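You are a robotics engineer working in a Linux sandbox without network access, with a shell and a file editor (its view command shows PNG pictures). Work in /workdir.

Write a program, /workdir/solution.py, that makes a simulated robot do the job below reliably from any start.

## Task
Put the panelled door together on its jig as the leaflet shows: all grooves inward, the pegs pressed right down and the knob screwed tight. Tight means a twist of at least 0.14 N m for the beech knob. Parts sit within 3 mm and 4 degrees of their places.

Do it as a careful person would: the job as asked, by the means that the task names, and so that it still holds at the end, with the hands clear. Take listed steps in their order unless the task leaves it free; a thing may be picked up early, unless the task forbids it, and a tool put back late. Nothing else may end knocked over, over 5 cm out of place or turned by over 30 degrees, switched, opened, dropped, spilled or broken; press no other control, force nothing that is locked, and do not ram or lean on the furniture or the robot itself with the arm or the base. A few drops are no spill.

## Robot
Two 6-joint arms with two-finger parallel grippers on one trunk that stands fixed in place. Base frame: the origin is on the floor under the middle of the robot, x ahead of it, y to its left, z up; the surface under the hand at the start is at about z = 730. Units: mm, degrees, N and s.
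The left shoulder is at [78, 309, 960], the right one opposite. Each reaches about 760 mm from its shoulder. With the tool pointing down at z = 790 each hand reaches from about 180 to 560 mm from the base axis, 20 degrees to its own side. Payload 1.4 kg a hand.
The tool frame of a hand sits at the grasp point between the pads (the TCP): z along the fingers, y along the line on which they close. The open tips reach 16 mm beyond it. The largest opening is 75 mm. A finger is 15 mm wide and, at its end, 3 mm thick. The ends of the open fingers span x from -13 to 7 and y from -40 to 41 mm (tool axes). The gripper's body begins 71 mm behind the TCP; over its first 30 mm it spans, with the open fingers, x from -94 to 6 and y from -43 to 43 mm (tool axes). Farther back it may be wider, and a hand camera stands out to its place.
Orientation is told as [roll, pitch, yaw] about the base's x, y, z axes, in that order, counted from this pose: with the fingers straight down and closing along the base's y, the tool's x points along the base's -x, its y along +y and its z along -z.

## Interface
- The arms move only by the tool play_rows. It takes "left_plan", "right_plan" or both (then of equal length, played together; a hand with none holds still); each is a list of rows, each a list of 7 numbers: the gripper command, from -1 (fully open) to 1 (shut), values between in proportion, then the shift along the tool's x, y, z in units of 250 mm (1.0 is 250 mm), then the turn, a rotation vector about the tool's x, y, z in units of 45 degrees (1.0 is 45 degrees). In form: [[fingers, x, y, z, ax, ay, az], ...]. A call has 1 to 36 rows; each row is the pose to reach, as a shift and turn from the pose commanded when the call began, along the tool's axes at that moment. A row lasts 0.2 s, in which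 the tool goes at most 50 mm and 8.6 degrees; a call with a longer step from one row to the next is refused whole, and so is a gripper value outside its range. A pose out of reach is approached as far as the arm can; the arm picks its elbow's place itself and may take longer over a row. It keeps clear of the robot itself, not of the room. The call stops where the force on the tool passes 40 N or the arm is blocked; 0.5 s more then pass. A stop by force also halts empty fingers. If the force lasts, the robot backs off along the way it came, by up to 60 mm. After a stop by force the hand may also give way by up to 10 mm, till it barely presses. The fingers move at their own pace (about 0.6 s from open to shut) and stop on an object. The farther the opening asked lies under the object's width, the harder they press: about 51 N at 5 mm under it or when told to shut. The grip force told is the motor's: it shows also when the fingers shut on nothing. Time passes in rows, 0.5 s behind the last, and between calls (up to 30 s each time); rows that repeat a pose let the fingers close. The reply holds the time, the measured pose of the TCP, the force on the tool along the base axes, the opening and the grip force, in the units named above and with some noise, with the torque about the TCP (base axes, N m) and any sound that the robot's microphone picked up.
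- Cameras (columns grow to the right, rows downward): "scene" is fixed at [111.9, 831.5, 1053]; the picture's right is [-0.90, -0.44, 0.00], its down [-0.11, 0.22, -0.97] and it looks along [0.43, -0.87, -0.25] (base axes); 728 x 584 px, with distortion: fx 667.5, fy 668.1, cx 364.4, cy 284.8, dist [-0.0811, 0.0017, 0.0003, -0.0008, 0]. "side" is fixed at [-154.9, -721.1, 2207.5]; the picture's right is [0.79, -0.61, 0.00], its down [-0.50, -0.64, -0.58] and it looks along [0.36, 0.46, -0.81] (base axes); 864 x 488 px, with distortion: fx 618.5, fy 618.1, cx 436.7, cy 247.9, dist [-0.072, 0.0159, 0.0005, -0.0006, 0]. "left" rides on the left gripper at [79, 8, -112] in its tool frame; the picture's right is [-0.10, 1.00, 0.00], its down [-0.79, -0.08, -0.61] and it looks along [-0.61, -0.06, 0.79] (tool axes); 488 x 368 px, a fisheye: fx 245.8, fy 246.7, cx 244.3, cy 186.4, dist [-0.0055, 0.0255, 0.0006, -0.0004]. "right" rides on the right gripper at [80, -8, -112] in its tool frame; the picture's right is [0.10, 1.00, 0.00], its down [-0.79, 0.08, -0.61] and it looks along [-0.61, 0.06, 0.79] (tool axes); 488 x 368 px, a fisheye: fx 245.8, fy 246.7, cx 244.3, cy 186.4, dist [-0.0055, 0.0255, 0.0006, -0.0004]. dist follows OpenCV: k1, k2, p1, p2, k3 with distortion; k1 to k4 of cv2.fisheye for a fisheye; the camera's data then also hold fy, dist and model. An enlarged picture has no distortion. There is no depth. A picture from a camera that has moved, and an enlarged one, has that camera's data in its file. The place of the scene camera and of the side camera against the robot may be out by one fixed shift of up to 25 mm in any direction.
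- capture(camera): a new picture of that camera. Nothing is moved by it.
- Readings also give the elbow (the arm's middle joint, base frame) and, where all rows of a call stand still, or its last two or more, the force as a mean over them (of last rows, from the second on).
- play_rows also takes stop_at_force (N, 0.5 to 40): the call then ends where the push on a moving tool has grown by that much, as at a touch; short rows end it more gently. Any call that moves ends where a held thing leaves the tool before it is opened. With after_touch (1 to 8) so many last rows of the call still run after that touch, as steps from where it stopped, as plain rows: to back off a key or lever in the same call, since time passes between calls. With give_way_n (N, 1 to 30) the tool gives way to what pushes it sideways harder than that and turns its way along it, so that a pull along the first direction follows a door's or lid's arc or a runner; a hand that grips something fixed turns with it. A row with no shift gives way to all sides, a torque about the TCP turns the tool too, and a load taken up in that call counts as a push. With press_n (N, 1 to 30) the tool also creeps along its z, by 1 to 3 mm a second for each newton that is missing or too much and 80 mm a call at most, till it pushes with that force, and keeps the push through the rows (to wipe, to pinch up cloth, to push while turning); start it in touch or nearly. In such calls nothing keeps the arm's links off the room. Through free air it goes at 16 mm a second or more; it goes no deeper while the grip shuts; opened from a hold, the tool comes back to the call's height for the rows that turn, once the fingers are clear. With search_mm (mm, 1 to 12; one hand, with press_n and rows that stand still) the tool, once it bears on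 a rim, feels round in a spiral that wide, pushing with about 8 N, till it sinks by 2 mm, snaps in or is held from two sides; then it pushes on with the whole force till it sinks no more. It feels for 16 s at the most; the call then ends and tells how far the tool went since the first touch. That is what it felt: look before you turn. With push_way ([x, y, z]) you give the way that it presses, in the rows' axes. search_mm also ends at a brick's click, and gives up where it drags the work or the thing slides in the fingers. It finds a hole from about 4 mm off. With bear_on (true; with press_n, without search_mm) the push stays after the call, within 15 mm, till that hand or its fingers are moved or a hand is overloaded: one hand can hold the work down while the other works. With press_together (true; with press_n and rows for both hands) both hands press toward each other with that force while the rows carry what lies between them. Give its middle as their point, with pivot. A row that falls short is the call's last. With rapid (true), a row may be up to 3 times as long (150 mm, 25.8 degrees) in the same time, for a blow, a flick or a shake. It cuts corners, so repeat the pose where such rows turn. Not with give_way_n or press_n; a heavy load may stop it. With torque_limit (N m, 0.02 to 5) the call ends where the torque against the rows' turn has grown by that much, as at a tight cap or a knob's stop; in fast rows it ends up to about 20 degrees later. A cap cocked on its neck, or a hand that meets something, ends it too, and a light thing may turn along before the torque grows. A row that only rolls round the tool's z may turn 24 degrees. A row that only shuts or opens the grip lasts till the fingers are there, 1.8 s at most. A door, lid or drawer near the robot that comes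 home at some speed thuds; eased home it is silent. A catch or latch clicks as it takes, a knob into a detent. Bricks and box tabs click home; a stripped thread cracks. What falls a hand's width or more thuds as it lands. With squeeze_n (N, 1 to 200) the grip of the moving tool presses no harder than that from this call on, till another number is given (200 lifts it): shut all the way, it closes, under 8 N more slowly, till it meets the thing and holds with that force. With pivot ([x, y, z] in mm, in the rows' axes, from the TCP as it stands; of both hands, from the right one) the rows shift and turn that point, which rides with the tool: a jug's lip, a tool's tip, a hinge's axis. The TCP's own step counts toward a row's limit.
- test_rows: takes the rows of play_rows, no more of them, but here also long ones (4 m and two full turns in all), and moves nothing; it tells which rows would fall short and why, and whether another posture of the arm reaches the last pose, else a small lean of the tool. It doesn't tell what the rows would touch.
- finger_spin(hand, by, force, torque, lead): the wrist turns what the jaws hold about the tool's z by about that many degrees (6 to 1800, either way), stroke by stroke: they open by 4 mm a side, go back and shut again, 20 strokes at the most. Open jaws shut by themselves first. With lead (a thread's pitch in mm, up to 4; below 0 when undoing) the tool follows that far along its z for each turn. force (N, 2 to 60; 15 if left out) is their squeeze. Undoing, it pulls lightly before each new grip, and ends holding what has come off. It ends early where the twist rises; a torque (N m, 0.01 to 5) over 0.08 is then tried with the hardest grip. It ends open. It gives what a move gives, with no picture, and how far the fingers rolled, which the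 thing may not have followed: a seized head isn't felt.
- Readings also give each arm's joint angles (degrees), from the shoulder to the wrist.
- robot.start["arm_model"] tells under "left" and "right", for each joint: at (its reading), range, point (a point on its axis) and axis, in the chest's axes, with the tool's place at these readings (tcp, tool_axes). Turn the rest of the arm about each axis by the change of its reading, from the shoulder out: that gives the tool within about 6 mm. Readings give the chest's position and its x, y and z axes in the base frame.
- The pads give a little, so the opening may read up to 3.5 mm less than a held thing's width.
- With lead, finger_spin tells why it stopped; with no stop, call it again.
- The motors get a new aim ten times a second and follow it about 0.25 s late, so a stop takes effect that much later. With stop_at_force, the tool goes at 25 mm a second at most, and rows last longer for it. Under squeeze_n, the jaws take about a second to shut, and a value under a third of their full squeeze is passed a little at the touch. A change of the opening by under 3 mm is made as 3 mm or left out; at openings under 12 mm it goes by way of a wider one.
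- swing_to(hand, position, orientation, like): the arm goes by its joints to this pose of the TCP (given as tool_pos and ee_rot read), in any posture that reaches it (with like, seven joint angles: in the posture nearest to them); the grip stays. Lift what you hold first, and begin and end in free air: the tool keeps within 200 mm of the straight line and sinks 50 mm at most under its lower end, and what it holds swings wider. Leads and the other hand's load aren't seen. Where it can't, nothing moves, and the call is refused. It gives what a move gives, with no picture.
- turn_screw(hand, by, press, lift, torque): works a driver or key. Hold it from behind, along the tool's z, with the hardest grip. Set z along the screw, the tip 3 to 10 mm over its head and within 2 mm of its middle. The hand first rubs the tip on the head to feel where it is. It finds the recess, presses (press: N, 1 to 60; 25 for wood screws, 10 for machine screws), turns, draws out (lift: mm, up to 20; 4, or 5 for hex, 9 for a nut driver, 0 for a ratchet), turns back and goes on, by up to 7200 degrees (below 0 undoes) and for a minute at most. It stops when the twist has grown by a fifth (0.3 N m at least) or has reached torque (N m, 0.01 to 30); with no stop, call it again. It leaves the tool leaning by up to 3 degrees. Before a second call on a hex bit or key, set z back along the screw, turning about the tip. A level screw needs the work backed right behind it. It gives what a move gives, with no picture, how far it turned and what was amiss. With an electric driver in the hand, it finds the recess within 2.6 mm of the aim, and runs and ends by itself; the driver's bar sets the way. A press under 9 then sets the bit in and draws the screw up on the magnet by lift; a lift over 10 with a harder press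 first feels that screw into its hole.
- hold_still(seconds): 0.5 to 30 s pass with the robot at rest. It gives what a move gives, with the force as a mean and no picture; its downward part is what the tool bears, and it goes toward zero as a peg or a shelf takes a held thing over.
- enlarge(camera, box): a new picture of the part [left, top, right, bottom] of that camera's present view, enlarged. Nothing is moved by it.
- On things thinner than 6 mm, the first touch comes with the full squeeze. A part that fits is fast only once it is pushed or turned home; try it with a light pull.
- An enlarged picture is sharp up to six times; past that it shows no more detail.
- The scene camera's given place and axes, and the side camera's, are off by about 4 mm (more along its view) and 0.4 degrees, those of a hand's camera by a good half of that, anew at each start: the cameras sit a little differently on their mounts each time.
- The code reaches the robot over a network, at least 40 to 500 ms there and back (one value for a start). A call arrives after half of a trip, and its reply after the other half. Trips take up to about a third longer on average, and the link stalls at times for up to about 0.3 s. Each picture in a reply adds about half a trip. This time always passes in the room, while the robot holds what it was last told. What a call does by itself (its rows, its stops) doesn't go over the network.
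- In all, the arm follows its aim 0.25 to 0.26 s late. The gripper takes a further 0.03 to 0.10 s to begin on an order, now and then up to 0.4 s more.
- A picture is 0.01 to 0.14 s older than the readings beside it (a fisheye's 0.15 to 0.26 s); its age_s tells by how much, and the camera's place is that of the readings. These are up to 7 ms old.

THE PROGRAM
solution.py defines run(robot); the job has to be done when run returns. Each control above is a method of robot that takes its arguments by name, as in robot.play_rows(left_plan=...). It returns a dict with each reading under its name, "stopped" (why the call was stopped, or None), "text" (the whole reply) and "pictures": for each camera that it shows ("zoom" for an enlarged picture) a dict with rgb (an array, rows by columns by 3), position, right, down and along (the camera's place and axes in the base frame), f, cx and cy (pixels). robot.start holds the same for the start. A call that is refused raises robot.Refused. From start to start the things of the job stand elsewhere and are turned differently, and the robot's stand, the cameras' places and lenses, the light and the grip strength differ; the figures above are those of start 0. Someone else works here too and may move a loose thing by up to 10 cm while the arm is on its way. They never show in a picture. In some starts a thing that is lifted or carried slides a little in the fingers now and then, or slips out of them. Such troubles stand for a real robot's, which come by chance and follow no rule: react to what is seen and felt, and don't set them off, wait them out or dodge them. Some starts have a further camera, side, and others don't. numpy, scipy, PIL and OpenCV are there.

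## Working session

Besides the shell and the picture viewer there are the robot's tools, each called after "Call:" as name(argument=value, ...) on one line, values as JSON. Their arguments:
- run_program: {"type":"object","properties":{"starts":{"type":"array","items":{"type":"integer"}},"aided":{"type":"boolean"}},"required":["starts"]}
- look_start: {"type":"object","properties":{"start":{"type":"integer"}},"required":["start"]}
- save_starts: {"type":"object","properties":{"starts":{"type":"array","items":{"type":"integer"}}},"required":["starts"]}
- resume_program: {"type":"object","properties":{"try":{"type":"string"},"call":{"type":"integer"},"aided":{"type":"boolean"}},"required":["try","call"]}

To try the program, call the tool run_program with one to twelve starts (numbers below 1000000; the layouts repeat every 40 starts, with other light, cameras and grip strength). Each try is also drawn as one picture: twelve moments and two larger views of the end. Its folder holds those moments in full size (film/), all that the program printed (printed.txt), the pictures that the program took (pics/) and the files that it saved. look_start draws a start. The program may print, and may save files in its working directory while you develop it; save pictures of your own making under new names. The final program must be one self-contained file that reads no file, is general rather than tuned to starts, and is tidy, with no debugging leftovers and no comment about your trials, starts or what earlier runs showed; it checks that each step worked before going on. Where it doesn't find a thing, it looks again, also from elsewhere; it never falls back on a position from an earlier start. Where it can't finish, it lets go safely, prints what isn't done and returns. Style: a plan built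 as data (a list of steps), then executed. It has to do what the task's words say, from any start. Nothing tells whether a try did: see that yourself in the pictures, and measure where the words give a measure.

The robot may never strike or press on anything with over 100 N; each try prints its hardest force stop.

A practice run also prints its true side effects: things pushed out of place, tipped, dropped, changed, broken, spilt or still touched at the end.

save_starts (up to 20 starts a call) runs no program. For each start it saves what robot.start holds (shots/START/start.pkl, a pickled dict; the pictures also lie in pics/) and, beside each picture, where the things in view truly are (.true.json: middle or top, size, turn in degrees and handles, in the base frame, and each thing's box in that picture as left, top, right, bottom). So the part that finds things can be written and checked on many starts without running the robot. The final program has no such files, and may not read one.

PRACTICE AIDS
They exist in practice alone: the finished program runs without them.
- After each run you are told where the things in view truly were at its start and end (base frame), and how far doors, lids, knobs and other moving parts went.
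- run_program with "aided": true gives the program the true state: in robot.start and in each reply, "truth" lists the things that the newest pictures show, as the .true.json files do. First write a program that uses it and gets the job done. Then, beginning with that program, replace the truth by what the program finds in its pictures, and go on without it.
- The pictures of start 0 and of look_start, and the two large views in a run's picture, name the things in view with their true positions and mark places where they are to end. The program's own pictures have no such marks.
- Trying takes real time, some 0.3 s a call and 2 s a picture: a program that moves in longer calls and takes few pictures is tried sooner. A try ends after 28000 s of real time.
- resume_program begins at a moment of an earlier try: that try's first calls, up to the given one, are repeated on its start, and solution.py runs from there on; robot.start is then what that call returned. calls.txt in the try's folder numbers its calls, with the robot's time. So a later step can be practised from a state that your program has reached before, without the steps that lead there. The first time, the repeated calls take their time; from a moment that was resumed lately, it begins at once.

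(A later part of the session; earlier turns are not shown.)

```bash
cd /workdir/dev; cat src/5_arm.py src/6_grasp.py
```

```text
# ------------------------------------------------------------------ moving an arm

# The joints stick by about this many degrees. A fading shake of that size lets them settle on their aim.
STICTION = np.array([0.3, 0.72, -0.6, 0.6, 0.66, 0.52])
SETTLING_BIAS = np.array([-0.05, 0.02, 0.15, -0.05, -0.06, -0.08])
STIFFNESS = np.array([80, 80, 80, 11, 11, 11]) * 1000 * RAD    # N mm per degree
PARKED = (270, 420, 1000)


class Trouble(Exception):
    """A step did not go as planned."""


def hand_points(gap):
    """Points on the fingers, the gripper's body and the camera, in the tool frame, with a radius each."""
    points = []
    for sign in (-1, 1):
        sections = finger_corners(gap, sign)
        for a, b in zip(sections, sections[1:]):
            for corners in np.linspace(a, b, 2, endpoint=False):
                count = 2 + int((corners[2, 0] - corners[0, 0]) / 14)
                points += [np.linspace(corners[k], corners[k + 2], count) for k in (0, 1)]
    fingers = np.concatenate(points)
    body = np.array(list(itertools.product((-94, -60, -26, 8), (-45, 0, 45), (-60, -100))))
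    balls = np.array([(79, 0, -118, 28), (45, 0, -118, 12), (-44, 0, -130, 32), (-44, 0, -180, 38), (-44, 0, -240, 45)])
    return np.r_[fingers, body, balls[:, :3]], np.r_[np.zeros(len(fingers)), np.full(len(body), 3), balls[:, 3]]


def distances(shape, T, points):
    """Signed distance of each point to a shape at pose T."""
    p = apply(inv(T), points)[:, None]
    beyond = np.maximum(shape.boxes[:, :, 0] - p, p - shape.boxes[:, :, 1])
    return (np.linalg.norm(np.maximum(beyond, 0), axis=2) + np.minimum(beyond.max(2), 0)).min(1)


def rows_between(A, B, mm, degrees):
    return max(1, math.ceil(max(np.linalg.norm(A[:3, 3] - B[:3, 3]) / mm, np.linalg.norm(turn_of(inv(A) @ B)) / degrees)))


class Arm(ArmModel):
    """One arm: its moves, its looks and what it may bump into."""

    def __init__(self, robot, world, name):
        start = robot.start
        tool = from_reading(start[name + "_tool_pos"], start[name + "_ee_rot"])
        super().__init__(world, 1 if name == "left" else -1, tool, View(start["pictures"][name]).given)
        self.robot, self.name = robot, name
        self.command, self.grip, self.load, self.reply, self.views = None, -1.0, None, start, []
        self.idle, self.play_of_tip, self.heard, self.grasp = False, 1.8, "", None

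    # -- what is possible

    def reach(self, T, margin=2.0):
        """Joint readings for T if the arm can comfortably get there, else None."""
        q = self.joints_for(T)
        if q is not None and q[2] > 31 and (q > JOINT_LIMITS[:, 0] + margin).all() and (q < JOINT_LIMITS[:, 1] - margin).all():
            return q
        return None

    def stretch(self, T):
        """A cost for how near the arm comes to its limits at T; inf beyond them."""
        q = self.reach(T)
        if q is None:
            return math.inf
        margin = np.minimum(q - JOINT_LIMITS[:, 0], JOINT_LIMITS[:, 1] - q).min()
        return (max(0, 75 - q[2]) / 20) ** 2 + max(0, 10 - margin) / 4 + (q[4] / 90 - 1) ** 2 + (q[5] / 150) ** 2 + 0.5 * self.idle

    def room(self, points, radii, things):
        """The least distance of these balls from the pedestal, the leaflet and the things, given as (shape, pose)."""
        x, y, z = points.T
        leaflet = np.maximum(0.89 * (196 + 0.51 * z - x), np.maximum(np.abs(y) - 400, z - 260))
        least = min((leaflet - radii).min(), (distances(SHAPES["pedestal"], self.world.base.T, points) - radii).min() - 4)
        low = z - radii < 60
        for shape, T in things:
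            if low.any() and np.linalg.norm(points[low] - T[:3, 3], axis=1).min() < shape.length + shape.width:
                least = min(least, (distances(shape, T, points[low]) - radii[low]).min())
        return least

    def allowance(self, q, gap):
        """How far the hand is, by its readings, from where the robot holds it off its own pedestal and shoulder."""
        T = forward(self.side, q)
        if T[0, 3] > 330:
            return math.inf
        points, radii = hand_points(gap)
        camera = np.linalg.norm(apply(T, (79, 0, -118))[:2] - self.shoulder[:2, 3])
        return min(camera - 88, (distances(SHAPES["pedestal"], np.eye(4), apply(T, points)) - radii).min() - 3)

    def clearance(self, T, gap, things):
        (points, radii), q = hand_points(gap), self.joints_for(T)
        points = apply(T, points)
        return -math.inf if q is None or points[:, 2].min() < 0.5 else min(self.room(points, radii, things), self.allowance(q, gap))

    def hidden(self, T, point):
        """Whether, with the tool at T, the pedestal stands between the camera and this point's surroundings."""
        eye = apply(T, self.mount.T[:3, 3])
        return cast([self.world.base], eye, unit(point + ring(25, 0, 4) - eye))[2].max() >= 0

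    def obstacles(self, *but):
        return self.world.solids(self.world.board, *but)

    def carried_points(self):
        points, radii = hand_points(self.gap)
        if self.load is not None:
            points = np.r_[points, apply(self.load.T, self.load.shape.edges[::2])]
        return points, np.pad(radii, (0, len(points) - len(radii)))

    # -- the robot's calls

    def note(self, reply):
        self.reply, self.gap = reply, reply[self.name + "_finger_gap"]
        self.heard += str(reply.get("heard", ""))
        self.set_reading(from_reading(reply[self.name + "_tool_pos"], reply[self.name + "_ee_rot"]))

    def play(self, joints):
        """Run through these joint positions, a row each."""
        weight = np.array([0, 0, 0 if self.load is None else self.load.shape.weight])
        aims = [forward(self.side, q + self.give(q, weight)) for q in joints]
        while aims:
            if self.command is None:
                self.resume()
            poses = [self.command]
            while aims and len(poses) + rows_between(poses[-1], aims[0], 45, 8) <= 37:
                poses += blend(poses[-1], aims[0], rows_between(poses[-1], aims.pop(0), 45, 8))
            self.command = poses[-1]
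            self.send([(D[:3, 3], turn_of(D)) for D in inv(poses[0]) @ poses[1:]])

    def send(self, steps, **options):
        """Play rows. Where they are stopped or fall short, the arm's aim is no longer known."""
        rows = [[self.grip, *(np.divide(shift, 250).tolist()), *(np.divide(turn, 45).tolist())] for shift, turn in steps]
        since = self.load and self.load.pose()
        self.note(self.robot.play_rows(**{self.name + "_plan": rows}, **options))
        stopped = self.reply["stopped"]
        if stopped or "out of reach" in self.reply["text"]:
            self.command = None
        if stopped and self.load is not None:
            self.note(self.robot.play_rows(**{self.name + "_plan": [[self.grip] + [0.0] * 6] * 5}))
        if self.load is not None and self.gap < self.grasp.width - 5:
            thing, self.load = self.load, None
            self.world.let_fall(thing, since)
            raise Trouble(f"the {thing.kind} slipped out of the fingers")
        if stopped:
            raise Trouble(f"the {self.name} arm was {stopped}")

    def resume(self):
        """Make the arm's aim known again, by aiming at where it stands."""
        self.command = forward(self.side, self.q)
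        place, angles = to_reading(self.command)
        with contextlib.suppress(self.robot.Refused):
            self.note(self.robot.swing_to(hand=self.name, position=place, orientation=angles, like=self.reply[self.name + "_joint angles"]))

    def set_gap(self, gap, **options):
        self.grip = float(np.clip(1 - gap / 37.5, -1, 1))
        self.send([(np.zeros(3), np.zeros(3))] * 2, **options)

    # -- moves in the board's frame

    def line(self, A, B, mm):
        return [self.nearest(T) for T in blend(A, B, rows_between(A, B, mm, mm / 2.5))]

    def inward(self, T):
        return unit((self.world.base.T @ self.shoulder)[:2, 3] - T[:2, 3])

    def nearest(self, T):
        """Joint readings for T, drawn in a little if the arm would be stretched straight there."""
        for back in range(12):
            q = self.joints_for(moved(T, *(back * self.inward(T))))
            if q is not None and q[2] > 19:
                return q
        raise Trouble(f"the {self.name} arm can't reach that far")

    def give(self, q, force):
        """How far beyond q the joints must aim for the fingertips to push with this force."""
        T, points, axes = chain(self.side, q)
        return (np.cross(apply(T, (0, 0, 10)) - points, force @ self.stand()[:3, :3]) * axes).sum(1) / STIFFNESS

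    def aim(self, T, force=(0, 0, 0)):
        q = self.nearest(T)
        return q + self.give(q, np.asarray(force, float))

    def holding(self, T):
        """The tool's pose that puts the load at T."""
        return T @ inv(self.load.T)

    def shaken(self, q, rows=10, size=2.4):
        return [q - SETTLING_BIAS + STICTION * a * (-1) ** k for k, a in enumerate(np.linspace(size, 0.7, rows))] + [q - SETTLING_BIAS]

    def trembling(self, joints, size=1.2):
        return [q - SETTLING_BIAS + STICTION * size * (-1) ** k for k, q in enumerate(joints)] + [joints[-1] - SETTLING_BIAS]

    def follow(self, joints):
        """Run along these joint positions, each joint's aim leading it by what its friction takes."""
        steps = np.diff([self.q, *joints], axis=0)
        aims = [q - SETTLING_BIAS + 0.7 * np.abs(STICTION) * np.tanh(step / 0.1) for q, step in zip(joints, steps)]
        self.play(aims + [aims[-1], joints[-1] - SETTLING_BIAS])

    def slide(self, T, mm=6.0):
        """Go straight to T, so many mm a row."""
        self.follow(self.line(self.pose(), T, mm))

    def tap(self, high, low):
        """Go up to high, and come down to low with every joint moving one way only, so that it lands alike each time."""
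        q0, q1, band = self.nearest(high), self.nearest(low), np.abs(STICTION)
        way = np.where(q1 - q0 > band / 2, 1, -1)
        run_up = q0 - way * band * 2.2 * (np.abs(q1 - q0) < 2.5 * band)
        self.play([run_up] * 3 + [q0 + (q1 - q0) * s + 0.8 * way * band - SETTLING_BIAS for s in (0, 0.25, 0.5, 0.7, 0.87, 1)])

    def press(self, T, forces, aside=0.0):
        """Press down at T, ever harder till something snaps, and ease off again."""
        force = 0
        for force in itertools.takewhile(lambda _: "snap" not in self.heard, forces):
            self.play(self.trembling([self.aim(T, (aside, 0, -force))] * 5))
            if self.pose()[2, 3] < T[2, 3] - 6 - force / 5:
                break
        self.play(self.trembling([self.aim(T, (0, 0, -force * share)) for share in (0.6, 0.3, 0, 0)]))

    def settle(self, T, tolerance=1.0, tries=3, lead=()):
        """Come to rest at T. Gives the error that is left, in mm."""
        q, trim = self.nearest(T), np.zeros(6)
        for _ in range(tries):
            self.play([*lead, *self.shaken(q + trim)])
            error = np.linalg.norm(self.pose()[:3, 3] - T[:3, 3])
            if error < tolerance:
                break
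            trim, lead = (trim + 0.7 * (q - self.q)).clip(-1, 1), ()
        return error

    def raised(self, T, height, points):
        """T lifted till the lowest of these points is that high, and drawn in toward the shoulder if it must be."""
        up = moved(T, z=max(0.0, height - apply(T, points)[:, 2].min()))
        return next((U for back in range(0, 60, 4) for U in [moved(up, *(back * self.inward(T)))] if self.reach(U, 0) is not None), None)

    def route(self, T):
        """Joint positions that lead to T: straight up, across by the joints as low as is clear, straight down."""
        here, (points, radii), things = self.pose(), self.carried_points(), self.obstacles()
        best = None
        for height in (16, 34, 50, 75, 110, 150):
            start, end = self.raised(here, height, points), self.raised(T, height, points)
            if start is None or end is None:
                continue
            q0, q1 = self.joints_for(start), self.joints_for(end)
            count = max(rows_between(start, end, 22, 6), math.ceil(np.abs(q1 - q0).max() / 7))
            across = [q0 + (q1 - q0) * (0.5 - 0.5 * math.cos(s)) for s in np.linspace(0, math.pi, math.ceil(1.25 * count) + 1)]
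            placed = [apply(self.pose_at(q), points) for q in across]
            least = [min(self.room(p, radii, things), p[:, 2].min(), self.allowance(q, self.gap) + 8) for p, q in zip(placed, across)]
            spare = min(np.subtract(least, np.minimum(11, np.linspace(least[0], least[-1], len(least)) + 3 * (height > 40))))
            spare = min(spare, min(least) - (11 if height < 40 else 0))
            if best is None or spare > best[0]:
                best = spare, self.line(here, start, 10) + across[1:] + self.line(end, T, 8)
            if spare > -3.5 * (height > 40):
                return best[1]
        if best is None or best[0] < -8:
            raise Trouble(f"the {self.name} arm finds no clear way")
        return best[1]

    def travel(self, T):
        self.follow(self.route(T))

    def park(self):
        T = self.world.base.T @ moved(TOOL_DOWN, PARKED[0], PARKED[1] * self.side, PARKED[2])
        if np.linalg.norm(self.pose()[:3, 3] - T[:3, 3]) > 50:
            self.travel(T)

    # -- looking

    def shoot(self, details=()):
        """A picture of the hand's camera, and enlarged ones around these points."""
        wide = View(self.robot.capture(camera=self.name)["pictures"][self.name])
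        views = [wide]
        for point in details:
            px = wide.project(apply(inv(self.camera()), [point]))[0]
            corner = (px - 100).clip(0, wide.size - 200).round().astype(int).tolist()
            reply = self.robot.enlarge(camera=self.name, box=corner + [c + 200 for c in corner])
            views.append(View(reply["pictures"]["zoom"]))
        return views

    def look(self, *details):
        self.views = self.shoot(details)
        return self.world.take_in(self, self.views)

    def viewpoint(self, point, distance, yaws):
        """The best tool pose from which the camera sees this point clear of the fingers, with its cost."""
        options = []
        for (rank, yaw), pitch, lean in itertools.product(enumerate(yaws), (10, 0, -12, -25), (0, -15, 15)):
            T = flat(0, 0, yaw) @ pose(turn=(0, pitch, 0)) @ pose(turn=(lean, 0, 0)) @ TOOL_DOWN
            T[:3, 3] = point - apply(T, self.mount.T[:3, 3] + distance * unit(np.array([-0.25, 0, 1])))
            q = self.reach(T, 6)
            if q is not None and q[2] > 40 and self.clearance(T, 75, self.obstacles()) > 15:
                options.append((rank + abs(pitch - 5) / 8 + abs(lean) / 6 + abs(q[0] - 15) / 25 + 20 * self.hidden(T, point), T))
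        return min(options, key=lambda option: option[0], default=(math.inf, None))



# ------------------------------------------------------------------ choosing a grasp

PAD = np.array([1.0, 0.0, 9.0])    # the middle of the pads' contact with a part, in the tool frame
# Things that are held by a round part: its diameter, and the fingertips' height over the thing's bottom.
ROUND_GRIPS = {"peg": (10, 24), "knob": (30, 13), "knob stile": (6, 21.5)}
FIRM_STROKE = 30
TILTS = (0, -8, 8, -16, 16, -24, 24, -32, -40)


def lowest_tip(T, gap):
    return min(apply(T, finger_corners(gap, sign).reshape(-1, 3))[:, 2].min() for sign in (-1, 1))


def cheapest(options, size=2):
    """The tuple with the lowest cost at its head."""
    return min(options, key=lambda option: option[0], default=(math.inf,) + (None,) * (size - 1))


class Grasp:
    """One way for an arm to hold a thing: fingers across its width, so far along it, the hand tilted along it."""

    def __init__(self, arm, thing, flip, offset, tilt):
        self.arm, self.thing, self.offset, self.tilt, self.round = arm, thing, offset, tilt, thing.kind in ROUND_GRIPS
        rolled = min(16 * abs(thing.pose()[2, 1]), 3.5 if "panel" in thing.kind else 5)    # the lower finger has to clear the board
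        self.width, level = ROUND_GRIPS.get(thing.kind, (thing.shape.width, 3.5 + rolled))
        self.gap, self.rise = min(75.0, self.width + 20), thing.shape.height + 12 - level
        G = flat(offset, 0, flip) @ pose(turn=(0, tilt, 0)) @ TOOL_DOWN @ pose(-PAD)
        self.hold = moved(G, z=level - lowest_tip(G, 0))
        self.awkward = (tilt / 14) ** 2 + (0 if self.round else (offset / (0.2 * thing.shape.length)) ** 2)
        self.slip = np.array((0.3, 0.1, 0.6, 0.4, 1.0, 1.0) if self.round else (1.0, 0.1, 0.6, 0.3, 1.5, 0.2))

    @staticmethod
    def options(arms, thing):
        shape = thing.shape
        flips, offsets = range(0, shape.period, 180), [k * shape.length / 10 for k in (0, -1, 1, -2, 2)]
        if thing.kind in ROUND_GRIPS:
            flips, offsets = range(0, shape.period, 15), [0 if shape.round else STUD]
        return [Grasp(arm, thing, *choice) for arm in arms for choice in itertools.product(flips, offsets, TILTS)]

    def tool(self, T):
        """The tool's pose for the thing at T."""
        return T @ self.hold

    def strain(self, stations, things, gap):
        """The cost of having the thing at these poses, and those poses, turned as suits best if the thing allows."""
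        shape, best = self.thing.shape, (math.inf, None)
        turned = [[T @ flat(0, 0, turn) for T in stations] for turn in range(0, 360, shape.period)]
        for cost, poses in sorted(((max(self.arm.stretch(self.tool(T)) for T in poses), poses) for poses in turned), key=lambda o: o[0]):
            if cost < best[0]:
                room = min(self.arm.clearance(self.tool(T), gap, things) for T in poses)
                cost += 6 * any(self.arm.hidden(self.tool(T), T[:3, 3]) for T in poses)
                best = cheapest([best, (cost + max(0, 7 - room) / 3 if room > 1 else math.inf, poses)])
        return best

    def pick_cost(self, T, things):
        """The cost of taking the thing where it lies at T, its pose for that, and the gap of the fingers."""
        for extra, gap in ((0, self.gap), (4, self.width + 12)):
            cost, poses = self.strain([T], things, gap)
            if poses:
                return self.awkward + extra + cost, poses[0], gap
        return math.inf, None, None

    def work_cost(self, stations, things):
        if self.thing.kind == "knob" and self.tilt:
            return math.inf, None
        cost, poses = self.strain(stations, things, self.width + 5)
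        return self.awkward + cost, poses


def free_places(arm, thing, things):
    """Poses on the board where the thing could lie with room around it."""
    outline = thing.shape.edges[::3]
    for x, y in itertools.product(range(-150, 150, 30), range(-330, 331, 55)):
        for yaw in range(0, thing.shape.period, 45):
            points = apply(flat(x, y, yaw), outline)
            if (np.abs(points[:, :2]) < (171, 395)).all() and arm.room(points, np.zeros(len(points)), things) > 14:
                yield flat(x, y, yaw)


def in_the_way(thing, T):
    """Whether a thing lying at T reaches into the area in which the door is put together."""
    x, y, _ = apply(T, thing.shape.edges).T
    return ((x < 90) & (np.abs(y) < 174)).any()


def plan_grasp(arms, thing, stations):
    """The best grasp of the thing on its way to the stations: cost, grasp, and the place for a regrasp or None."""
    things = arms[0].obstacles(thing)
    grasps = Grasp.options(arms, thing)
    picks = [(g.pick_cost(thing.T, things)[0], g) for g in grasps]
    works = [(g.work_cost(stations, things)[0], g) for g in grasps]
    best = cheapest([(pick + work, g, None) for (pick, g), (work, _) in zip(picks, works) if pick < 20], 3)
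    if best[0] > (19 if thing.kind == "peg" else 9):
        picks, works = ([o for arm in arms for o in sorted((o for o in options if o[1].arm is arm and o[0] < math.inf), key=lambda o: o[0])[:6]]
                        for options in (picks, works))
        for T in free_places(arms[0], thing, things):
            cost = 7 + (np.linalg.norm(T[:2, 3] - thing.T[:2, 3]) + np.linalg.norm(T[:2, 3] - stations[0][:2, 3])) / 300
            if cost + cheapest(picks)[0] + cheapest(works)[0] < best[0]:
                down, grasp = cheapest([(c + g.strain([T], things, g.gap)[0], g) for c, g in picks if cost + c + cheapest(works)[0] < best[0]])
                up = [c + g.awkward + g.strain([T], things, g.gap)[0] for c, g in works if cost + down + c < best[0]]
                best = cheapest([best, (cost + down + min(up, default=math.inf), grasp, T)])
    return best


def plan_push(arms, thing, point, way):
    """The best way to push a thing with shut fingers, by way along the line through point: cost, arm, the tool's pose at first touch."""
    things, (points, _), options = arms[0].obstacles(thing), hand_points(0), []
    line = flat(*point, math.degrees(math.atan2(way[1], way[0])))
    along, outline = line[:2, 0], apply(inv(line) @ thing.T, thing.shape.edges)
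    behind = outline[np.abs(outline[:, 1]) < 12, 0].min() - 30
    for level, yaw, lean, tilt, arm in itertools.product((4, 14, 23), (-90, 90, 0, 180), (0, -10, 10, -20, 20, -38, 38), TILTS, arms):
        cost = (tilt / 14) ** 2 + (lean / 8) ** 2 + level / 8 + (yaw % 180 == 0)
        if cost < cheapest(options)[0]:
            T = flat(0, 0, yaw) @ pose(turn=(lean, 0, 0)) @ pose(turn=(0, tilt, 0)) @ TOOL_DOWN
            T = line @ moved(T, behind, -apply(T, (2.5, 0, 13))[1], level - lowest_tip(T, 0))
            if arm.reach(moved(T, *(25 * along + way))) is None:
                continue
            for _ in range(7):
                apart = distances(thing.shape, thing.T, apply(T, points)).min()
                T = moved(T, *(apart * along))
            path = [moved(T, *shift) for shift in (-7 * along, way / 2, way + 4 * along)]
            cost += max(map(arm.stretch, path)) + 3 * arm.hidden(T, thing.T[:3, 3]) if apart < 0.5 else math.inf
            room = min(arm.clearance(U, 0, things) for U in path) if cost < cheapest(options)[0] else 0
            options.append((cost + max(0, 7 - room) / 3 if room > 1 else math.inf, arm, T))
    return cheapest([option for option in options if option[0] < math.inf], 3)


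def ease_of_taking(arms, thing, T):
    """The cost of the best grasp of a thing that lies at T, 30 at most."""
    things, best = arms[0].obstacles(thing), 30
    for grasp in sorted(Grasp.options(arms, thing), key=lambda g: g.awkward):
        if grasp.awkward < best - 1:
            best = min(best, grasp.pick_cost(T, things)[0])
    return best


def plan_shove(arms, thing):
    """The push that takes a thing to where it is easier to grip, without running into others; None if there is none."""
    solids, options, best = arms[0].world.solids(thing), [], (math.inf, None)
    for heading, length in itertools.product(range(0, 360, 90), (22, 45)):
        way = length * flat(0, 0, yaw_of(thing.T) + heading)[:2, 0]
        path = [resting(thing.shape, moved(thing.T, *(share * way)), solids) for share in (0.3, 0.6, 1, 1.15)]
        if all(-1 < T[2, 3] < thing.T[2, 3] + 2.5 for T in path) and (np.abs(path[-1][:2, 3]) < (160, 385)).all():
            ease = ease_of_taking(arms, thing, path[2])
            if ease < 25:
                options.append((ease + length / 30 + np.linalg.norm(path[2][:2, 3]) / 50, way))
    for cost, way in sorted(options, key=lambda option: option[0]):
        if cost < best[0]:
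            best = cheapest([best, (cost + plan_push(arms, thing, thing.T[:2, 3], way)[0] / 2, way)])
    return best[1]


def plan_spin(arms, knob):
    """The best way to turn the knob clockwise in strokes: cost, grasp, the yaw at which a stroke begins, and its angle.

    Last comes the yaw at which a short firm stroke begins: there the pads close along x, and can push the stile too.
    """
    things, options = arms[0].obstacles(knob), []
    for arm in arms:
        grasp = Grasp(arm, knob, 0, 0, 0)
        tools = {yaw: grasp.tool(flat(*knob.T[:2, 3], yaw, 18)) for yaw in range(0, 360, 15)}
        costs = {yaw: arm.stretch(T) if arm.clearance(T, grasp.gap, things) > 2 else math.inf for yaw, T in tools.items()}
        for first, sweep in itertools.product(tools, (150, 120, 90, 60)):
            rolls = [arm.joints_for(tools[(first - a) % 360]) for a in (0, sweep)]
            cost = max(costs[(first - a) % 360] for a in range(0, sweep + 1, 15))
            if cost < math.inf and abs(rolls[0][5] - rolls[1][5]) < sweep + 40:
                askew, firm = min((abs(wrap(first - a - FIRM_STROKE / 2 - 90, 180)), a) for a in range(0, sweep - FIRM_STROKE + 1, 15))
                options.append((cost + 300 / sweep + askew / 8, grasp, first, sweep, first - firm))
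    if not options:
        raise Trouble("no hand can turn the knob")
    return cheapest(options)
```

```bash
cd /workdir/dev; cat src/4_filter.py src/8_plan.py
```

```text
# ------------------------------------------------------------------ what is known of the world

LYING, PILED = (1, 1, 0, 0, 0, 1), (1, 1, 0.5, 1, 0.5, 1)    # how a thing can move that lies flat, or on other things
JOINT_TYPICAL = np.array([10, 30, 85, 65, 90, 0], float)
# Spread of each joint's error in degrees: offset, gain, sag, slow drift and play.
JOINT_ERRORS = np.array([[2.2] * 6, [0.5] * 6, [0, 0.6, 0.6, 0.6, 0.3, 0], [0.12] * 6, [0.04, 0.04, 0.04, 0.08, 0.08, 0.1]])


def point_rows(twists, point):
    """How a point moves with each of these twists about the origin."""
    return twists[:3] + np.cross(twists[3:].T, point).T


def piled(T):
    return abs(T[2, 3]) > 2.5 or T[2, 2] < 0.999


class Frame:
    """A pose that the filter estimates."""

    def __init__(self, T):
        self.T, self.index = T, None

    def pose(self):
        return self.T

    def shift(self, d):
        self.T = self.T @ pose(d[:3], d[3:])


class Thing(Frame):
    """A part or a fixture. While a hand holds it, T is its pose in that hand's tool frame."""

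    def __init__(self, kind, T):
        super().__init__(T)
        self.kind, self.shape = kind, SHAPES[kind]
        self.hand = self.goal = None
        self.fixed = self.lost = False
        self.trail = []    # the poses from which it may have fallen

    def pose(self):
        return self.T if self.hand is None else self.hand.pose() @ self.T

    def jacobian(self, size):
        A = np.zeros((6, size)) if self.hand is None else self.hand.jacobian(size)
        A[:, self.index] += adjoint(self.pose())
        return A


class ArmModel:
    """Where an arm's tool and camera truly are, given its joint readings."""

    def __init__(self, world, side, tool, camera):
        self.world, self.side = world, side
        self.shoulder = pose((60, 300 * side, 960))
        self.root = world.add(Frame(self.shoulder), [8] * 3 + [0.15] * 3)
        self.mount = world.add(Frame(inv(tool) @ camera), [2.0] * 3 + [0.25] * 3)
        self.errors, self.index = np.zeros_like(JOINT_ERRORS), None
        world.add(self, JOINT_ERRORS.ravel())
        self.q, self.gap, self.tool = inverse(side, moved(TOOL_DOWN, 400, 300 * side, 850)), 75.0, None
        rows = point_rows(self.jacobian(len(world.P)), self.pose()[:3, 3])
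        rows[:, world.base.index] = 0
        world.measure(rows, np.zeros(3), 2.5)    # mid-reach the fingertips are near their readings, whatever the angles' errors
        self.q, self.tool = inverse(side, tool), None

    def shift(self, d):
        self.errors = self.errors + d.reshape(-1, 6)
        self.tool = None

    def basis(self, q):
        T, points, axes = chain(self.side, q)
        lever = np.cross(apply(T, (-44, 0, -110)) - points, (0, 0, -1))
        sag = (lever * axes).sum(1) / 300 - (0, 1.2, 0.8, 0, 0, 0)
        return np.array([np.ones(6), (q - JOINT_TYPICAL) / 100, sag, np.ones(6), np.ones(6)])

    def stand(self):
        return self.world.base.T @ self.root.T @ inv(self.shoulder)

    def joint_errors(self, q):
        return (self.errors * self.basis(q)).sum(0)

    def pose_at(self, q):
        return self.stand() @ forward(self.side, q + self.joint_errors(q))

    def pose(self):
        if self.tool is None:
            self.tool = self.pose_at(self.q)
        return self.tool

    def camera(self):
        return self.pose() @ self.mount.T

    def joints_for(self, T):
        """The joint readings at which the tool is truly at T, or None."""
        q = inverse(self.side, inv(self.stand()) @ T)
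        return None if q is None else q - self.joint_errors(q - self.errors[0])

    def jacobian(self, size):
        A, stand, basis = np.zeros((6, size)), self.stand(), self.basis(self.q)
        _, points, axes = chain(self.side, self.q + (self.errors * basis).sum(0))
        axes = axes @ stand[:3, :3].T * RAD
        twists = np.c_[np.cross(apply(stand, points), axes), axes].T
        A[:, self.index] = np.tile(twists, len(basis)) * basis.ravel()
        A[:, self.world.base.index] = adjoint(self.world.base.T)
        A[:, self.root.index] = adjoint(self.world.base.T @ self.root.T)
        return A

    def camera_jacobian(self, size):
        A = self.jacobian(size)
        A[:, self.mount.index] += adjoint(self.camera())
        return A

    def set_reading(self, tool):
        q = inverse(self.side, tool)
        if q is not None:
            travel = np.abs(q - self.q).sum()
            for row, length in ((3, 80.0), (4, 1.0)):
                keep = math.exp(-travel / length)
                self.errors[row] *= keep
                self.world.blur(self.index[6 * row:6 * row + 6], JOINT_ERRORS[row] * math.sqrt(1 - keep ** 2), keep)
            self.q, self.tool = q, None


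class World:
    """A Kalman filter over the robot's stand, the arms' errors and the poses of all things."""

    def __init__(self):
        self.blocks, self.things, self.P = [], [], np.zeros((0, 0))
        self.random = np.random.default_rng(0)
        self.base = self.add(Frame(np.eye(4)), [15, 15, 3, 0.05, 0.05, 1.5])
        self.board, self.jig = self.add_thing("board", np.eye(4), 0), self.add_thing("jig", np.eye(4), 0)
        self.board.fixed = self.jig.fixed = True
        self.base.shape = SHAPES["pedestal"]

    def add(self, item, sigma):
        size, sigma = len(self.P), np.asarray(sigma, float)
        item.index = np.arange(size, size + len(sigma))
        self.P = np.pad(self.P, (0, len(sigma)))
        self.P[item.index, item.index] = sigma ** 2
        self.blocks.append(item)
        return item

    def add_thing(self, kind, T, sigma):
        self.things.append(self.add(Thing(kind, T), np.multiply(sigma, LYING)))
        return self.things[-1]

    def blur(self, index, sigma, keep=1.0):
        self.P[index] *= keep
        self.P[:, index] *= keep
        self.P[index, index] += np.asarray(sigma, float) ** 2

    def put(self, thing, T, sigma, hand=None):
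        """Start a thing's estimate afresh at T."""
        thing.hand, thing.lost, thing.trail = hand, False, []
        thing.T = T if hand is None else inv(hand.pose()) @ T
        self.blur(thing.index, sigma, 0.0)

    def found_at(self, thing, T, mm=1.5):
        self.put(thing, T, np.multiply(mm, PILED if piled(T) else LYING))

    def let_fall(self, thing, since):
        """A held thing has left the fingers on its way from since: it lies about there if it was down already, else it is lost."""
        T = thing.pose()
        way = np.linalg.norm(T[:2, 3] - since[:2, 3])
        trail = [T] + blend(T, since, 1 + int(way / 11))[:11]
        self.put(thing, flat(*trail[len(trail) // 2][:2, 3], yaw_of(T)), np.multiply(4, LYING))
        if max(T[2, 3], since[2, 3]) > 5:
            thing.lost, thing.trail = True, trail

    def attach(self, thing, hand, turn):
        """From now on the thing rides with this hand; its frame is turned by turn, which leaves its looks the same."""
        size, T = len(self.P), thing.pose() @ turn
        F = np.eye(size)
        F[thing.index] = np.linalg.solve(adjoint(T), thing.jacobian(size) - hand.jacobian(size))
        thing.hand, thing.T, self.P = hand, inv(hand.pose()) @ T, F @ self.P @ F.T

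    def disturb(self, thing, mm):
        """A lying thing may have been pushed by about this much."""
        self.blur(thing.index, np.multiply((mm, mm, 0, 0, 0, min(mm * 100 / thing.shape.length, 2 * mm)), LYING))

    def shift(self, d):
        for item in self.blocks:
            item.shift(d[item.index])

    def measure(self, rows, misses, sigma):
        gain = self.P @ rows.T @ np.linalg.inv(rows @ self.P @ rows.T + sigma ** 2 * np.eye(len(rows)))
        self.shift(gain @ misses)
        self.P = self.P - gain @ rows @ self.P

    def rests_at(self, thing, z):
        """Take in that the thing's bottom was felt to be at this height."""
        place = thing.pose()[:3, 3]
        self.measure(point_rows(thing.jacobian(len(self.P)), place)[2:], [z - place[2]], 0.3)

    def known(self):
        return [thing for thing in self.things if not thing.lost]

    def solids(self, *but):
        """Shape and pose of all that is known to lie about."""
        return [(t.shape, t.T) for t in self.known() if t.hand is None and t not in but]

    def align(self, edges, A, P):
        """Search widely for the twist A x that lays these edges on the picture; give x and what is left of P."""
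        lever = np.array([1, 1, 1, 200, 200, 200])[:, None]
        variance, axes = np.linalg.eigh((lever * A) @ P @ (lever * A).T)
        change = P @ (lever * A).T @ axes / np.sqrt(variance.clip(1e-6))    # of x, for one sigma along each axis
        lines = [e.linearise() for e in edges]
        J = np.concatenate([line[1] for line in lines]) @ A @ change
        width = np.percentile(np.linalg.norm(J, axis=1), 80)
        if width < 0.7:
            return np.zeros(len(P)), P
        reach = round(min(3.5 * width + 2, 45))
        rise = np.concatenate([e.view.edge_profiles(line[0], e.normals, reach)[1] for e, line in zip(edges, lines)])
        rise = (rise / max(np.percentile(rise.max(1), 60), 5)).clip(0, 1) ** 2
        keep = self.random.permutation(len(J))[:350]
        J, rise, best = J[keep], rise[keep], np.zeros((1, 6))
        for jitter in (1.1, 0.5, 0.25, 0.12, 0.06, 0.03):
            blur = max(0.4 * jitter * width, 0.6)
            wide = cv2.dilate(rise, np.ones((1, 2 * int(2 * blur) + 1), np.uint8))
            wide = np.pad(cv2.GaussianBlur(wide, (0, 1), 2 * blur), ((0, 0), (1, 1)))
            trials = np.r_[best, best[np.arange(1500) % len(best)] + jitter * self.random.normal(size=(1500, 6))]
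            column = (2 * (trials @ J.T + reach) + 1.5).clip(0, wide.shape[1] - 1).astype(int)
            score = wide[np.arange(len(J)), column].sum(1) * 40 / (len(J) + 20) - 0.25 * (trials ** 2).sum(1)
            best = trials[np.argsort(-score)[:40]]
        return change @ best[0], P - change @ change.T

    def normal_equations(self, arm, edges, scale):
        """Information and gradient of the robust edge fit."""
        size = len(self.P)
        eye, H, b = arm.camera_jacobian(size), np.zeros((size, size)), np.zeros(size)
        for e in edges:
            px, J, per_mm = e.linearise()
            miss = (px * e.normals).sum(1) - e.found
            noise = np.hypot(0.3, 0.25 * per_mm) * np.where(e.sharp, 1, 2.5)
            weight = (e.strength / e.view.contrast).clip(0, 1) ** 2 / (1 + (miss / (scale * noise)) ** 2) ** 2
            weight /= noise ** 2 * (2 + len(miss) / 25)
            A = e.body.jacobian(size) - eye
            H += A.T @ (J.T @ (J * weight[:, None])) @ A
            b += A.T @ (J.T @ (weight * miss))
        return H, b

    def fit(self, arm, views, offset=(0, 0)):
        """Take in one look of an arm's camera. The search starts offset by so many mm. Gives each thing's agreement."""
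        size, things, wide = len(self.P), self.known(), views[0]
        for view in views:
            view.free[:] = 1
            view.hide_gripper(arm.mount.T, arm.gap)

        def gather(view):
            fingers = finger_edges(view, things, arm) if arm.gap > 74 else []
            return expected_edges(view, things + [self.base], things), fingers

        def advance(step):
            self.shift(step)
            total[:] += step
            for view in views:
                view.camera = arm.camera()

        total, P = np.zeros(size), self.P
        A = arm.camera_jacobian(size)[:2]
        advance(P @ A.T @ np.linalg.solve(A @ P @ A.T, offset))
        edges, fingers = gather(wide)
        groups = [([e for e in edges if e.body.hand is None], self.board)] + [([e], e.body) for e in fingers + edges]
        for group, body in groups:
            if sum(len(e.points) for e in group) >= 8:
                step, P = self.align(group, body.jacobian(size) - arm.camera_jacobian(size), P)
                advance(step)
        H = np.zeros((size, size))
        for used, reach, scales in ((views[:1], 4, (6, 4, 3)), (views, 3, (4, 3, 2.5)), (views, 2, (2.5, 2.5))):
            edges = [e for view in used for e in sum(gather(view), [])]
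            for e in edges:
                e.search(round(max(reach, 0.6 * reach * e.view.f[0] / wide.f[0])))
            for view in used:
                view.contrast = max(6, 0.5 * np.percentile(np.concatenate([[0]] + [e.strength for e in edges if e.view is view]), 70))
            for scale in scales:
                H, b = self.normal_equations(arm, edges, scale)
                advance(self.P @ np.linalg.solve(np.eye(size) + H @ self.P, H @ total - b) - total)
        P = self.P @ np.linalg.inv(np.eye(size) + H @ self.P)
        self.P = (P + P.T) / 2
        return {thing: Agreement([e for e in edges if e.body is thing]) for thing in self.things}

    def first_fit(self, arm, views):
        """Fit an arm's first look, searching from several offsets. Tells whether the jig was recognised."""
        before, results = self.save(), []
        for offset in itertools.product((0, -30, 30), (0, -40, 40)):
            fits = self.fit(arm, views, offset)
            results.append((sum(fit.hits - 0.5 * fit.count for fit in fits.values()), offset))
            self.restore(before)
        fits = self.fit(arm, views, max(results)[1])
        found = fits[self.jig].count > 30 and fits[self.jig].share > 0.8 and fits[self.board].hits > 35
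        if not found:
            self.restore(before)
        return found

    def take_in(self, arm, views):
        """Fit a look; things that don't fit where they were get a wider search, or are given up as lost."""
        before = self.save()
        fits = self.fit(arm, views)
        doubtful = [t for t, fit in fits.items() if fit.poor and not t.fixed and t.hand is None]
        if doubtful:
            found = {t: self.settle(t, views, t.T, piled(t.T)) for t in doubtful}
            self.restore(before)
            for thing, (fit, T) in found.items():
                if fit.good and fit.hits > fits[thing].hits:
                    self.found_at(thing, T)
                elif fits[thing].share < 0.3 and fits[thing].count > 40:
                    thing.lost = True
            fits = self.fit(arm, views)
        return fits

    def save(self):
        return self.P.copy(), [dict(vars(item)) for item in self.blocks]

    def restore(self, saved):
        self.P = saved[0].copy()
        for item, fields in zip(self.blocks, saved[1]):
            vars(item).update(fields)

    def settle(self, thing, views, T, on_top=False):
        """Try a thing near pose T, maybe on top of others, in views whose cameras are known; gives the agreement and the pose."""
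        trial = Thing(thing.kind, T)
        things = [t for t in self.known() if t is not thing] + [trial]
        for spread in (5, 2.5, 1) if on_top else (4, 1):
            if on_top:
                trial.T = resting(trial.shape, trial.T, self.solids(thing))
            edges = [e for view in views for e in expected_edges(view, things + [self.base], [trial])]
            if edges:
                sigma = np.multiply((spread, spread, 2, 2, 2, spread * 100 / max(trial.shape.length, 100)), PILED if piled(trial.T) else LYING)
                trial.shift(self.align(edges, adjoint(trial.T), np.diag(sigma ** 2))[0])
        for e in edges:
            e.search(3)
        return Agreement(edges), trial.T

    def explained(self, views, *trials):
        """How well the known things, and these, account for the pictures."""
        things = self.known() + list(trials)
        edges = [e for view in views for e in expected_edges(view, things + [self.base], things)]
        for e in edges:
            e.search(3)
        return Agreement(edges).score

    def find_board(self, views):
        """A first guess at the board: a dark rectangle on the light table."""
        grid = level_grid((160, 800), (-650, 650), 750, 5)
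        _, T = best_match(plan_map(views, grid, [self.base]), grid, 480, range(-20, 21, 2), board_zones)
        self.base.T = inv(moved(T, z=750))

    def find_lost(self, views, thorough):
        """Search these views for the things that are lost, the largest first.

        A thing has to show all its sides. A thorough search asks for less, and also tries it on top of others.
        """
        grid = level_grid((-200, 200), (-430, 430), 15, 2)
        image = plan_map(views, grid, [self.base], footprint(self.board.shape, flat(0, 0), grid, -6))
        for thing in 2 * sorted(self.things, key=lambda t: (t.lost, -t.shape.length * t.shape.width)):
            if thing.lost and thing.kind != "peg":
                guesses = [T @ flat(0, 0, turn) for T in likely_places(thing.shape, image, grid) for turn in range(0, thing.shape.period, 180)]
                results = [self.settle(thing, views, T) for T in guesses]
                results = [(fit, T) for fit, T in results if fit.good and fit.sides > 2 + (thing.shape.length < 300)]
                if results:
                    self.found_at(thing, max(results, key=lambda r: r[0].share)[1])
                elif thorough:
                    self.find_awkward(thing, views, guesses)
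                    thorough = False
            if not thing.lost and thing is not self.board and thing.hand is None:
                image[footprint(thing.shape, thing.T, grid, 3)] = -0.3

    def find_awkward(self, thing, views, guesses):
        """Look for a thing that lies against others, on them or over the board's edge: with it the pictures make more sense."""
        results = [self.settle(thing, views, T) for T in guesses] + [self.settle(thing, views, T, True) for T in guesses + thing.trail]
        results = sorted((r for r in results if r[0].good and r[0].sides > 1), key=lambda r: -r[0].score)[:5]
        without = self.explained(views)
        gain, T = max(((self.explained(views, Thing(thing.kind, T)) - without, T) for _, T in results), key=lambda r: r[0], default=(0, None))
        if gain > 20 * len(views):
            self.found_at(thing, T, 2)


class Agreement:
    """How well a thing's expected edges were found: in all, and on the worst of the sides in sight."""

    def __init__(self, edges):
        hits, side = [np.zeros(0, bool)], [np.zeros(0, int)]
        for e in edges:
            px, J, per_mm = e.linearise()
            near = np.abs((px * e.normals).sum(1) - e.found) < np.where(e.sharp, 0.5, 2.0) + 0.7 * per_mm
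            x, y = (J[:, :3] @ e.body.pose()[:3, :2]).T
            hits.append(near & (e.strength > 0.35 * e.view.contrast))
            side.append(np.where(np.abs(x) > np.abs(y), x > 0, 2 + (y > 0)))
        hits, side = np.concatenate(hits), np.concatenate(side)
        shares = [hits[side == k].mean() for k in range(4) if (side == k).sum() >= 5]
        self.count, self.hits, self.sides = len(hits), hits.sum(), len(shares)
        self.share, self.score = self.hits / max(self.count, 1), self.hits - 1.5 * (self.count - self.hits)
        self.worst = min(shares, default=self.share)
        self.good = self.count >= 15 and self.share > 0.7 and self.worst > (0.35 if self.share < 0.85 else 0.2)
        self.poor = self.count >= 25 and (self.share < 0.6 or self.worst < 0.2)



# ------------------------------------------------------------------ the plan

# Each step: what it does, the method, and the method's arguments. Goals are (x, y, yaw) on the board.
PLAN = [
    ("finding the jig", Job.find_jig, {}),
    ("finding the parts", Job.search, {}),
    ("right end rail", Job.slide_in, dict(kind="end rail", goal=(-11.5, -140, 0), entry=-43, let_go=-11.5)),
    ("middle rail", Job.slide_in, dict(kind="middle rail", goal=(-11.5, 26, 0), entry=-43, let_go=-11.5)),
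    ("left end rail", Job.slide_in, dict(kind="end rail", goal=(-11.5, 140, 180), entry=-43, let_go=-11.5)),
    ("first short panel", Job.slide_in, dict(kind="short panel", goal=(27, 82, 90), entry=-106, let_go=9)),
    ("first long panel", Job.slide_in, dict(kind="long panel", goal=(27, -56, 90), entry=-106, let_go=9)),
    ("long muntin", Job.slide_in, dict(kind="long muntin", goal=(-11.5, -56, 90), entry=-93, let_go=-30)),
    ("short muntin", Job.slide_in, dict(kind="short muntin", goal=(-11.5, 82, 90), entry=-93, let_go=-30)),
    ("second short panel", Job.slide_in, dict(kind="short panel", goal=(-50, 82, 90), entry=-106, let_go=-68)),
    ("second long panel", Job.slide_in, dict(kind="long panel", goal=(-50, -56, 90), entry=-106, let_go=-68)),
    ("knob stile", Job.slide_in, dict(kind="knob stile", goal=(-92.5, 0, 90), entry=-124, let_go=-92.5, tolerance=1.0)),
    ("left peg of the knob stile", Job.press_peg, dict(stile="knob stile", hole=1)),
    ("left peg of the hinge stile", Job.press_peg, dict(stile="hinge stile", hole=1)),
    ("right peg of the knob stile", Job.press_peg, dict(stile="knob stile", hole=0)),
    ("right peg of the hinge stile", Job.press_peg, dict(stile="hinge stile", hole=0)),
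    ("knob on its stud", Job.set_knob, {}),
    ("knob screwed tight", Job.screw_knob, {}),
    ("squaring the door", Job.square_door, {}),
    ("check of the door", Job.check_door, {}),
]


def run(robot):
    job, todo = Job(robot), list(PLAN)
    try:
        while todo:
            job.attempt(*todo[0])
            todo.pop(0)
        print("The door is put together.")
    except (Trouble, robot.Refused) as trouble:
        print(f"Stopped: {trouble}. Not done: {'; '.join(name for name, _, _ in todo)}.")
    job.finish()
```

```bash
cd /workdir/dev; cat src/2_shapes.py; grep -n "^def \|^class \|^[A-Z_]* = " src/1_geometry.py src/3_vision.py | cut -c1-170
```

```text
# ------------------------------------------------------------------ the parts and the gripper

DARK, SIDE, TOP, UNSURE = 0, 1, 2, -9    # how light a face looks


def ring(radius, z, count=16, x=0.0, y=0.0):
    a = np.arange(count) * 2 * math.pi / count
    return np.c_[x + radius * np.cos(a), y + radius * np.sin(a), np.full(count, float(z))]


class Shape:
    """A union of boxes (x0, x1, y0, y1, z0, z1, tone of the sides, tone of the top), long along x.

    Holes are (x, y, z, radius). A turned part also has a profile of (radius, z), maybe a waist's height, and a tone.
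    """

    def __init__(self, boxes, holes=(), profile=(), waist=-1, tone=TOP, period=180, step=4.0):
        table = np.array(boxes, float)
        self.boxes, self.tones = table[:, :6].reshape(-1, 3, 2), table[:, 6:].astype(int)
        self.bounds = np.stack([self.boxes[:, :, 0].min(0), self.boxes[:, :, 1].max(0)], 1)
        self.length, self.width, self.height = self.bounds[:, 1] - self.bounds[:, 0]
        self.holes, self.tone, self.period, self.round = holes, tone, 15 if profile else period, bool(profile)
        self.skin, self.waist = np.concatenate([ring(r, z, 48) for r, z in profile]) if profile else None, waist
        self.weight = 6e-6 * np.diff(self.boxes).prod(1).sum()
        self.edges, self.edge_ways = self.sample_edges(step)

    def contains(self, points):
        p = points[:, None, :]
        return ((p > self.boxes[:, :, 0]) & (p < self.boxes[:, :, 1])).all(2).any(1)

    def sample_edges(self, step):
        """Points on the outer edges of the union, with the direction of each edge."""
        points, ways = [], []
        for box, axis in itertools.product(self.boxes, range(3)):
            a, b = (axis + 1) % 3, (axis + 2) % 3
            count = max(1, int((box[axis, 1] - box[axis, 0]) / step))
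            for i, j in itertools.product((0, 1), repeat=2):
                p = np.zeros((count, 3))
                p[:, axis] = np.linspace(*box[axis], 2 * count + 1)[1::2]
                p[:, a], p[:, b] = box[a, i], box[b, j]
                around = [0.1 * (s * np.eye(3)[a] + t * np.eye(3)[b]) for s in (-1, 1) for t in (-1, 1)]
                p = p[sum(self.contains(p + d).astype(int) for d in around) == 1]
                points.append(p)
                ways.append(np.tile(np.eye(3)[axis], (len(p), 1)))
        return np.concatenate(points), np.concatenate(ways)


def block(x, y, z0, z1, side=SIDE, top=TOP):
    """A box; a single number for x or y is a half width."""
    x, y = ((-v, v) if np.isscalar(v) else sorted(v) for v in (x, y))
    return (*x, *y, z0, z1, side, top)


def grooved(length, width, core, top=19.7):
    return [block(length, width, 0, 6.4, top=UNSURE), block(length, core, 6.4, 13.5, UNSURE), block(length, width, 13.5, top)]


def stile(groove_side):
    boxes = grooved(160, 19, (12 * groove_side, -19 * groove_side), 20)
    boxes += [block((150.5 * end, 160 * end), 19, 6.4, 13.5) for end in (-1, 1)]
    if groove_side < 0:
        boxes.append(block((STUD - 3, STUD + 3), 3, 20, 32, UNSURE, UNSURE))
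    return Shape(boxes, [(x, 3 * groove_side, 20, 5.2) for x in (-PEG_Y, PEG_Y)], period=360)


def muntin(length):
    return Shape(grooved(length, 14.85, 8.3, 19.5) + [block(length + 5, 8.3, 7.8, 12.35)], step=3)


def panel(length):
    return Shape([block(length - 6.2, 21.6, 0, 7.8, UNSURE), block(length, 27.73, 7.8, 12.4),
                  block(length - 12, 16, 12.4, 18, TOP)])


def resting(shape, T, things):
    """The pose in which a shape comes to rest when it is let down at T on these things, given as (shape, pose)."""
    T = flat(T[0, 3], T[1, 3], yaw_of(T))
    sole = np.array([(x, y, box[2, 0]) for box in shape.boxes for x, y in itertools.product(
        *(np.linspace(low + 2, high - 2, 2 + int((high - low) / 7)) for low, high in box[:2]))])
    ground = np.full(len(sole), -20.0)
    for other, U in things:
        p = apply(inv(U) @ T, sole)[:, :2]
        over = ((p[:, None] > other.boxes[:, :2, 0]) & (p[:, None] < other.boxes[:, :2, 1])).all(2)
        ground = np.maximum(ground, np.where(over, other.boxes[:, 2, 1], -np.inf).max(1) + U[2, 3] + p @ U[2, :2])
    plane = np.c_[np.ones(len(sole)), sole[:, :2]]
    z, along, across = linprog((1, 0, 0), -plane, sole[:, 2] - ground, bounds=[(None, None), (-0.7, 0.7), (-0.7, 0.7)]).x
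    return T @ pose((0, 0, z), np.degrees(np.arctan((across, -along, 0))))


STUD, PEG_Y, PEG_HOME, TENON_END, TENON_SPOT = 26.0, 138.0, 3.0, 89.7, 79.0
PEG_RACK = [(-128, -205 - 38 * i) for i in range(4)]
SHAPES = {
    "board": Shape([block(173, 400, -20, 0, TOP, DARK)], step=10),
    "jig": Shape([block((89, 100), 174, 0, 11.8), block((55, 89), (160.7, 174), 0, 11.8),
                  block((55, 89), (-160.7, -174), 0, 11.8), block((-142, -114), (-333.3, -191), 0, 14.4)]),
    "pedestal": Shape([block((-70, 163), 432, 790, 853, UNSURE, UNSURE)], step=500),
    "hinge stile": stile(1),
    "knob stile": stile(-1),
    "end rail": Shape(grooved(61.85, 19.95, (-19.95, 13)) + [block(TENON_END, (-9.6, 13.6), 7.8, 12.35)],
                      [(x, 2, 12.35, 5.9) for x in (-78.1, 78.1)], period=360),
    "middle rail": Shape(grooved(61.85, 17.9, 11) + [block(TENON_END, 11.6, 7.8, 12.35)]),
    "long muntin": muntin(63.7),
    "short muntin": muntin(37.7),
    "long panel": panel(68.63),
    "short panel": panel(42.66),
    "peg": Shape([block(5, 5, 0, 34, UNSURE, UNSURE)], profile=[(3.85, 0), (5, 1.6), (5, 32.4), (3.85, 34)], tone=DARK),
    "knob": Shape([block(15, 15, 0, 30, UNSURE, UNSURE)], waist=7,
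                  profile=[(10, 0), (10, 2.5), (9, 11.5), (13, 13.7), (15, 17), (15, 24), (13, 27.6), (8, 29.6), (1, 30)]),
}

# Cross-sections of a finger from its tip back: tool z, the span in tool x, the thickness.
FINGER = np.array([[16, -2, 7, 2.5], [8, -10, 7, 4.5], [0, -18, 7, 6], [-19, -35, 7, 10.5],
                   [-35, -55, 7, 17], [-45, -90, 8, 25], [-52, -94, 8, 28], [-60, -94, 8, 28]])
TIP = 16.0
# The two outlines of an open finger that meet at its tip, as the hand's camera sees them.
FINGER_OUTLINES = [((-7, 37.3, 10), (-24, 37.9, -7)), ((7, 40, 13), (7, 43.1, -4))]


def finger_corners(gap, sign):
    """The four corners of each cross-section of one finger, in the tool frame."""
    return np.array([[(x, sign * (gap / 2 + y), z) for x in (back, front) for y in (0, thick)]
                     for z, back, front, thick in FINGER])

src/1_geometry.py:18:RAD = math.pi / 180
src/1_geometry.py:19:TOOL_DOWN = np.diag([-1.0, 1.0, -1.0, 1.0])
src/1_geometry.py:20:JOINT_LIMITS = np.array([[-148, 173], [-88, 118], [2, 175], [-88, 88], [2, 178], [-118, 118]], float)
src/1_geometry.py:21:JOINT_HOME = np.array([0, 0, 90, 90, 90, 0], float)
src/1_geometry.py:24:def pose(place=(0, 0, 0), turn=(0, 0, 0)):
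src/1_geometry.py:32:def flat(x, y, yaw=0.0, z=0.0):
src/1_geometry.py:36:def inv(T):
src/1_geometry.py:43:def apply(T, points):
src/1_geometry.py:47:def moved(T, x=0.0, y=0.0, z=0.0):
src/1_geometry.py:53:def turn_of(T):
src/1_geometry.py:57:def yaw_of(T):
src/1_geometry.py:61:def tilt_of(T):
src/1_geometry.py:65:def wrap(angle, period=360.0):
src/1_geometry.py:69:def unit(v):
src/1_geometry.py:73:def blend(A, B, count):
src/1_geometry.py:84:def adjoint(T):
src/1_geometry.py:94:def from_reading(place, angles):
src/1_geometry.py:99:def to_reading(T):
src/1_geometry.py:105:def chain(side, q):
src/1_geometry.py:118:def forward(side, q):
src/1_geometry.py:122:def inverse(side, T):
src/3_vision.py:4:class View:
src/3_vision.py:73:def plan_map(views, grid, screens, board=None):
src/3_vision.py:100:def level_grid(xs, ys, z, step):
src/3_vision.py:105:def footprint(shape, T, grid, grow=0.0):
src/3_vision.py:112:def best_match(image, grid, radius, yaws, zones):
src/3_vision.py:130:def board_zones(patch, T):
src/3_vision.py:140:def likely_places(shape, image, grid):
src/3_vision.py:153:def box_hits(boxes, origin, ways):
src/3_vision.py:161:def cast(things, origin, ways, skip=None):
src/3_vision.py:184:class Edges:
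src/3_vision.py:213:def picture_normals(view, local, ways):
src/3_vision.py:218:def seen_at(view, things, pixels, skip=None):
src/3_vision.py:222:def box_edges(view, things, wanted):
src/3_vision.py:247:def marked_edges(view, things, body, points, ways, outward, tone, skip=None, masked=True):
src/3_vision.py:260:def round_outline(shape, eye):
src/3_vision.py:277:def expected_edges(view, things, wanted):
src/3_vision.py:291:def finger_edges(view, things, hand):
```

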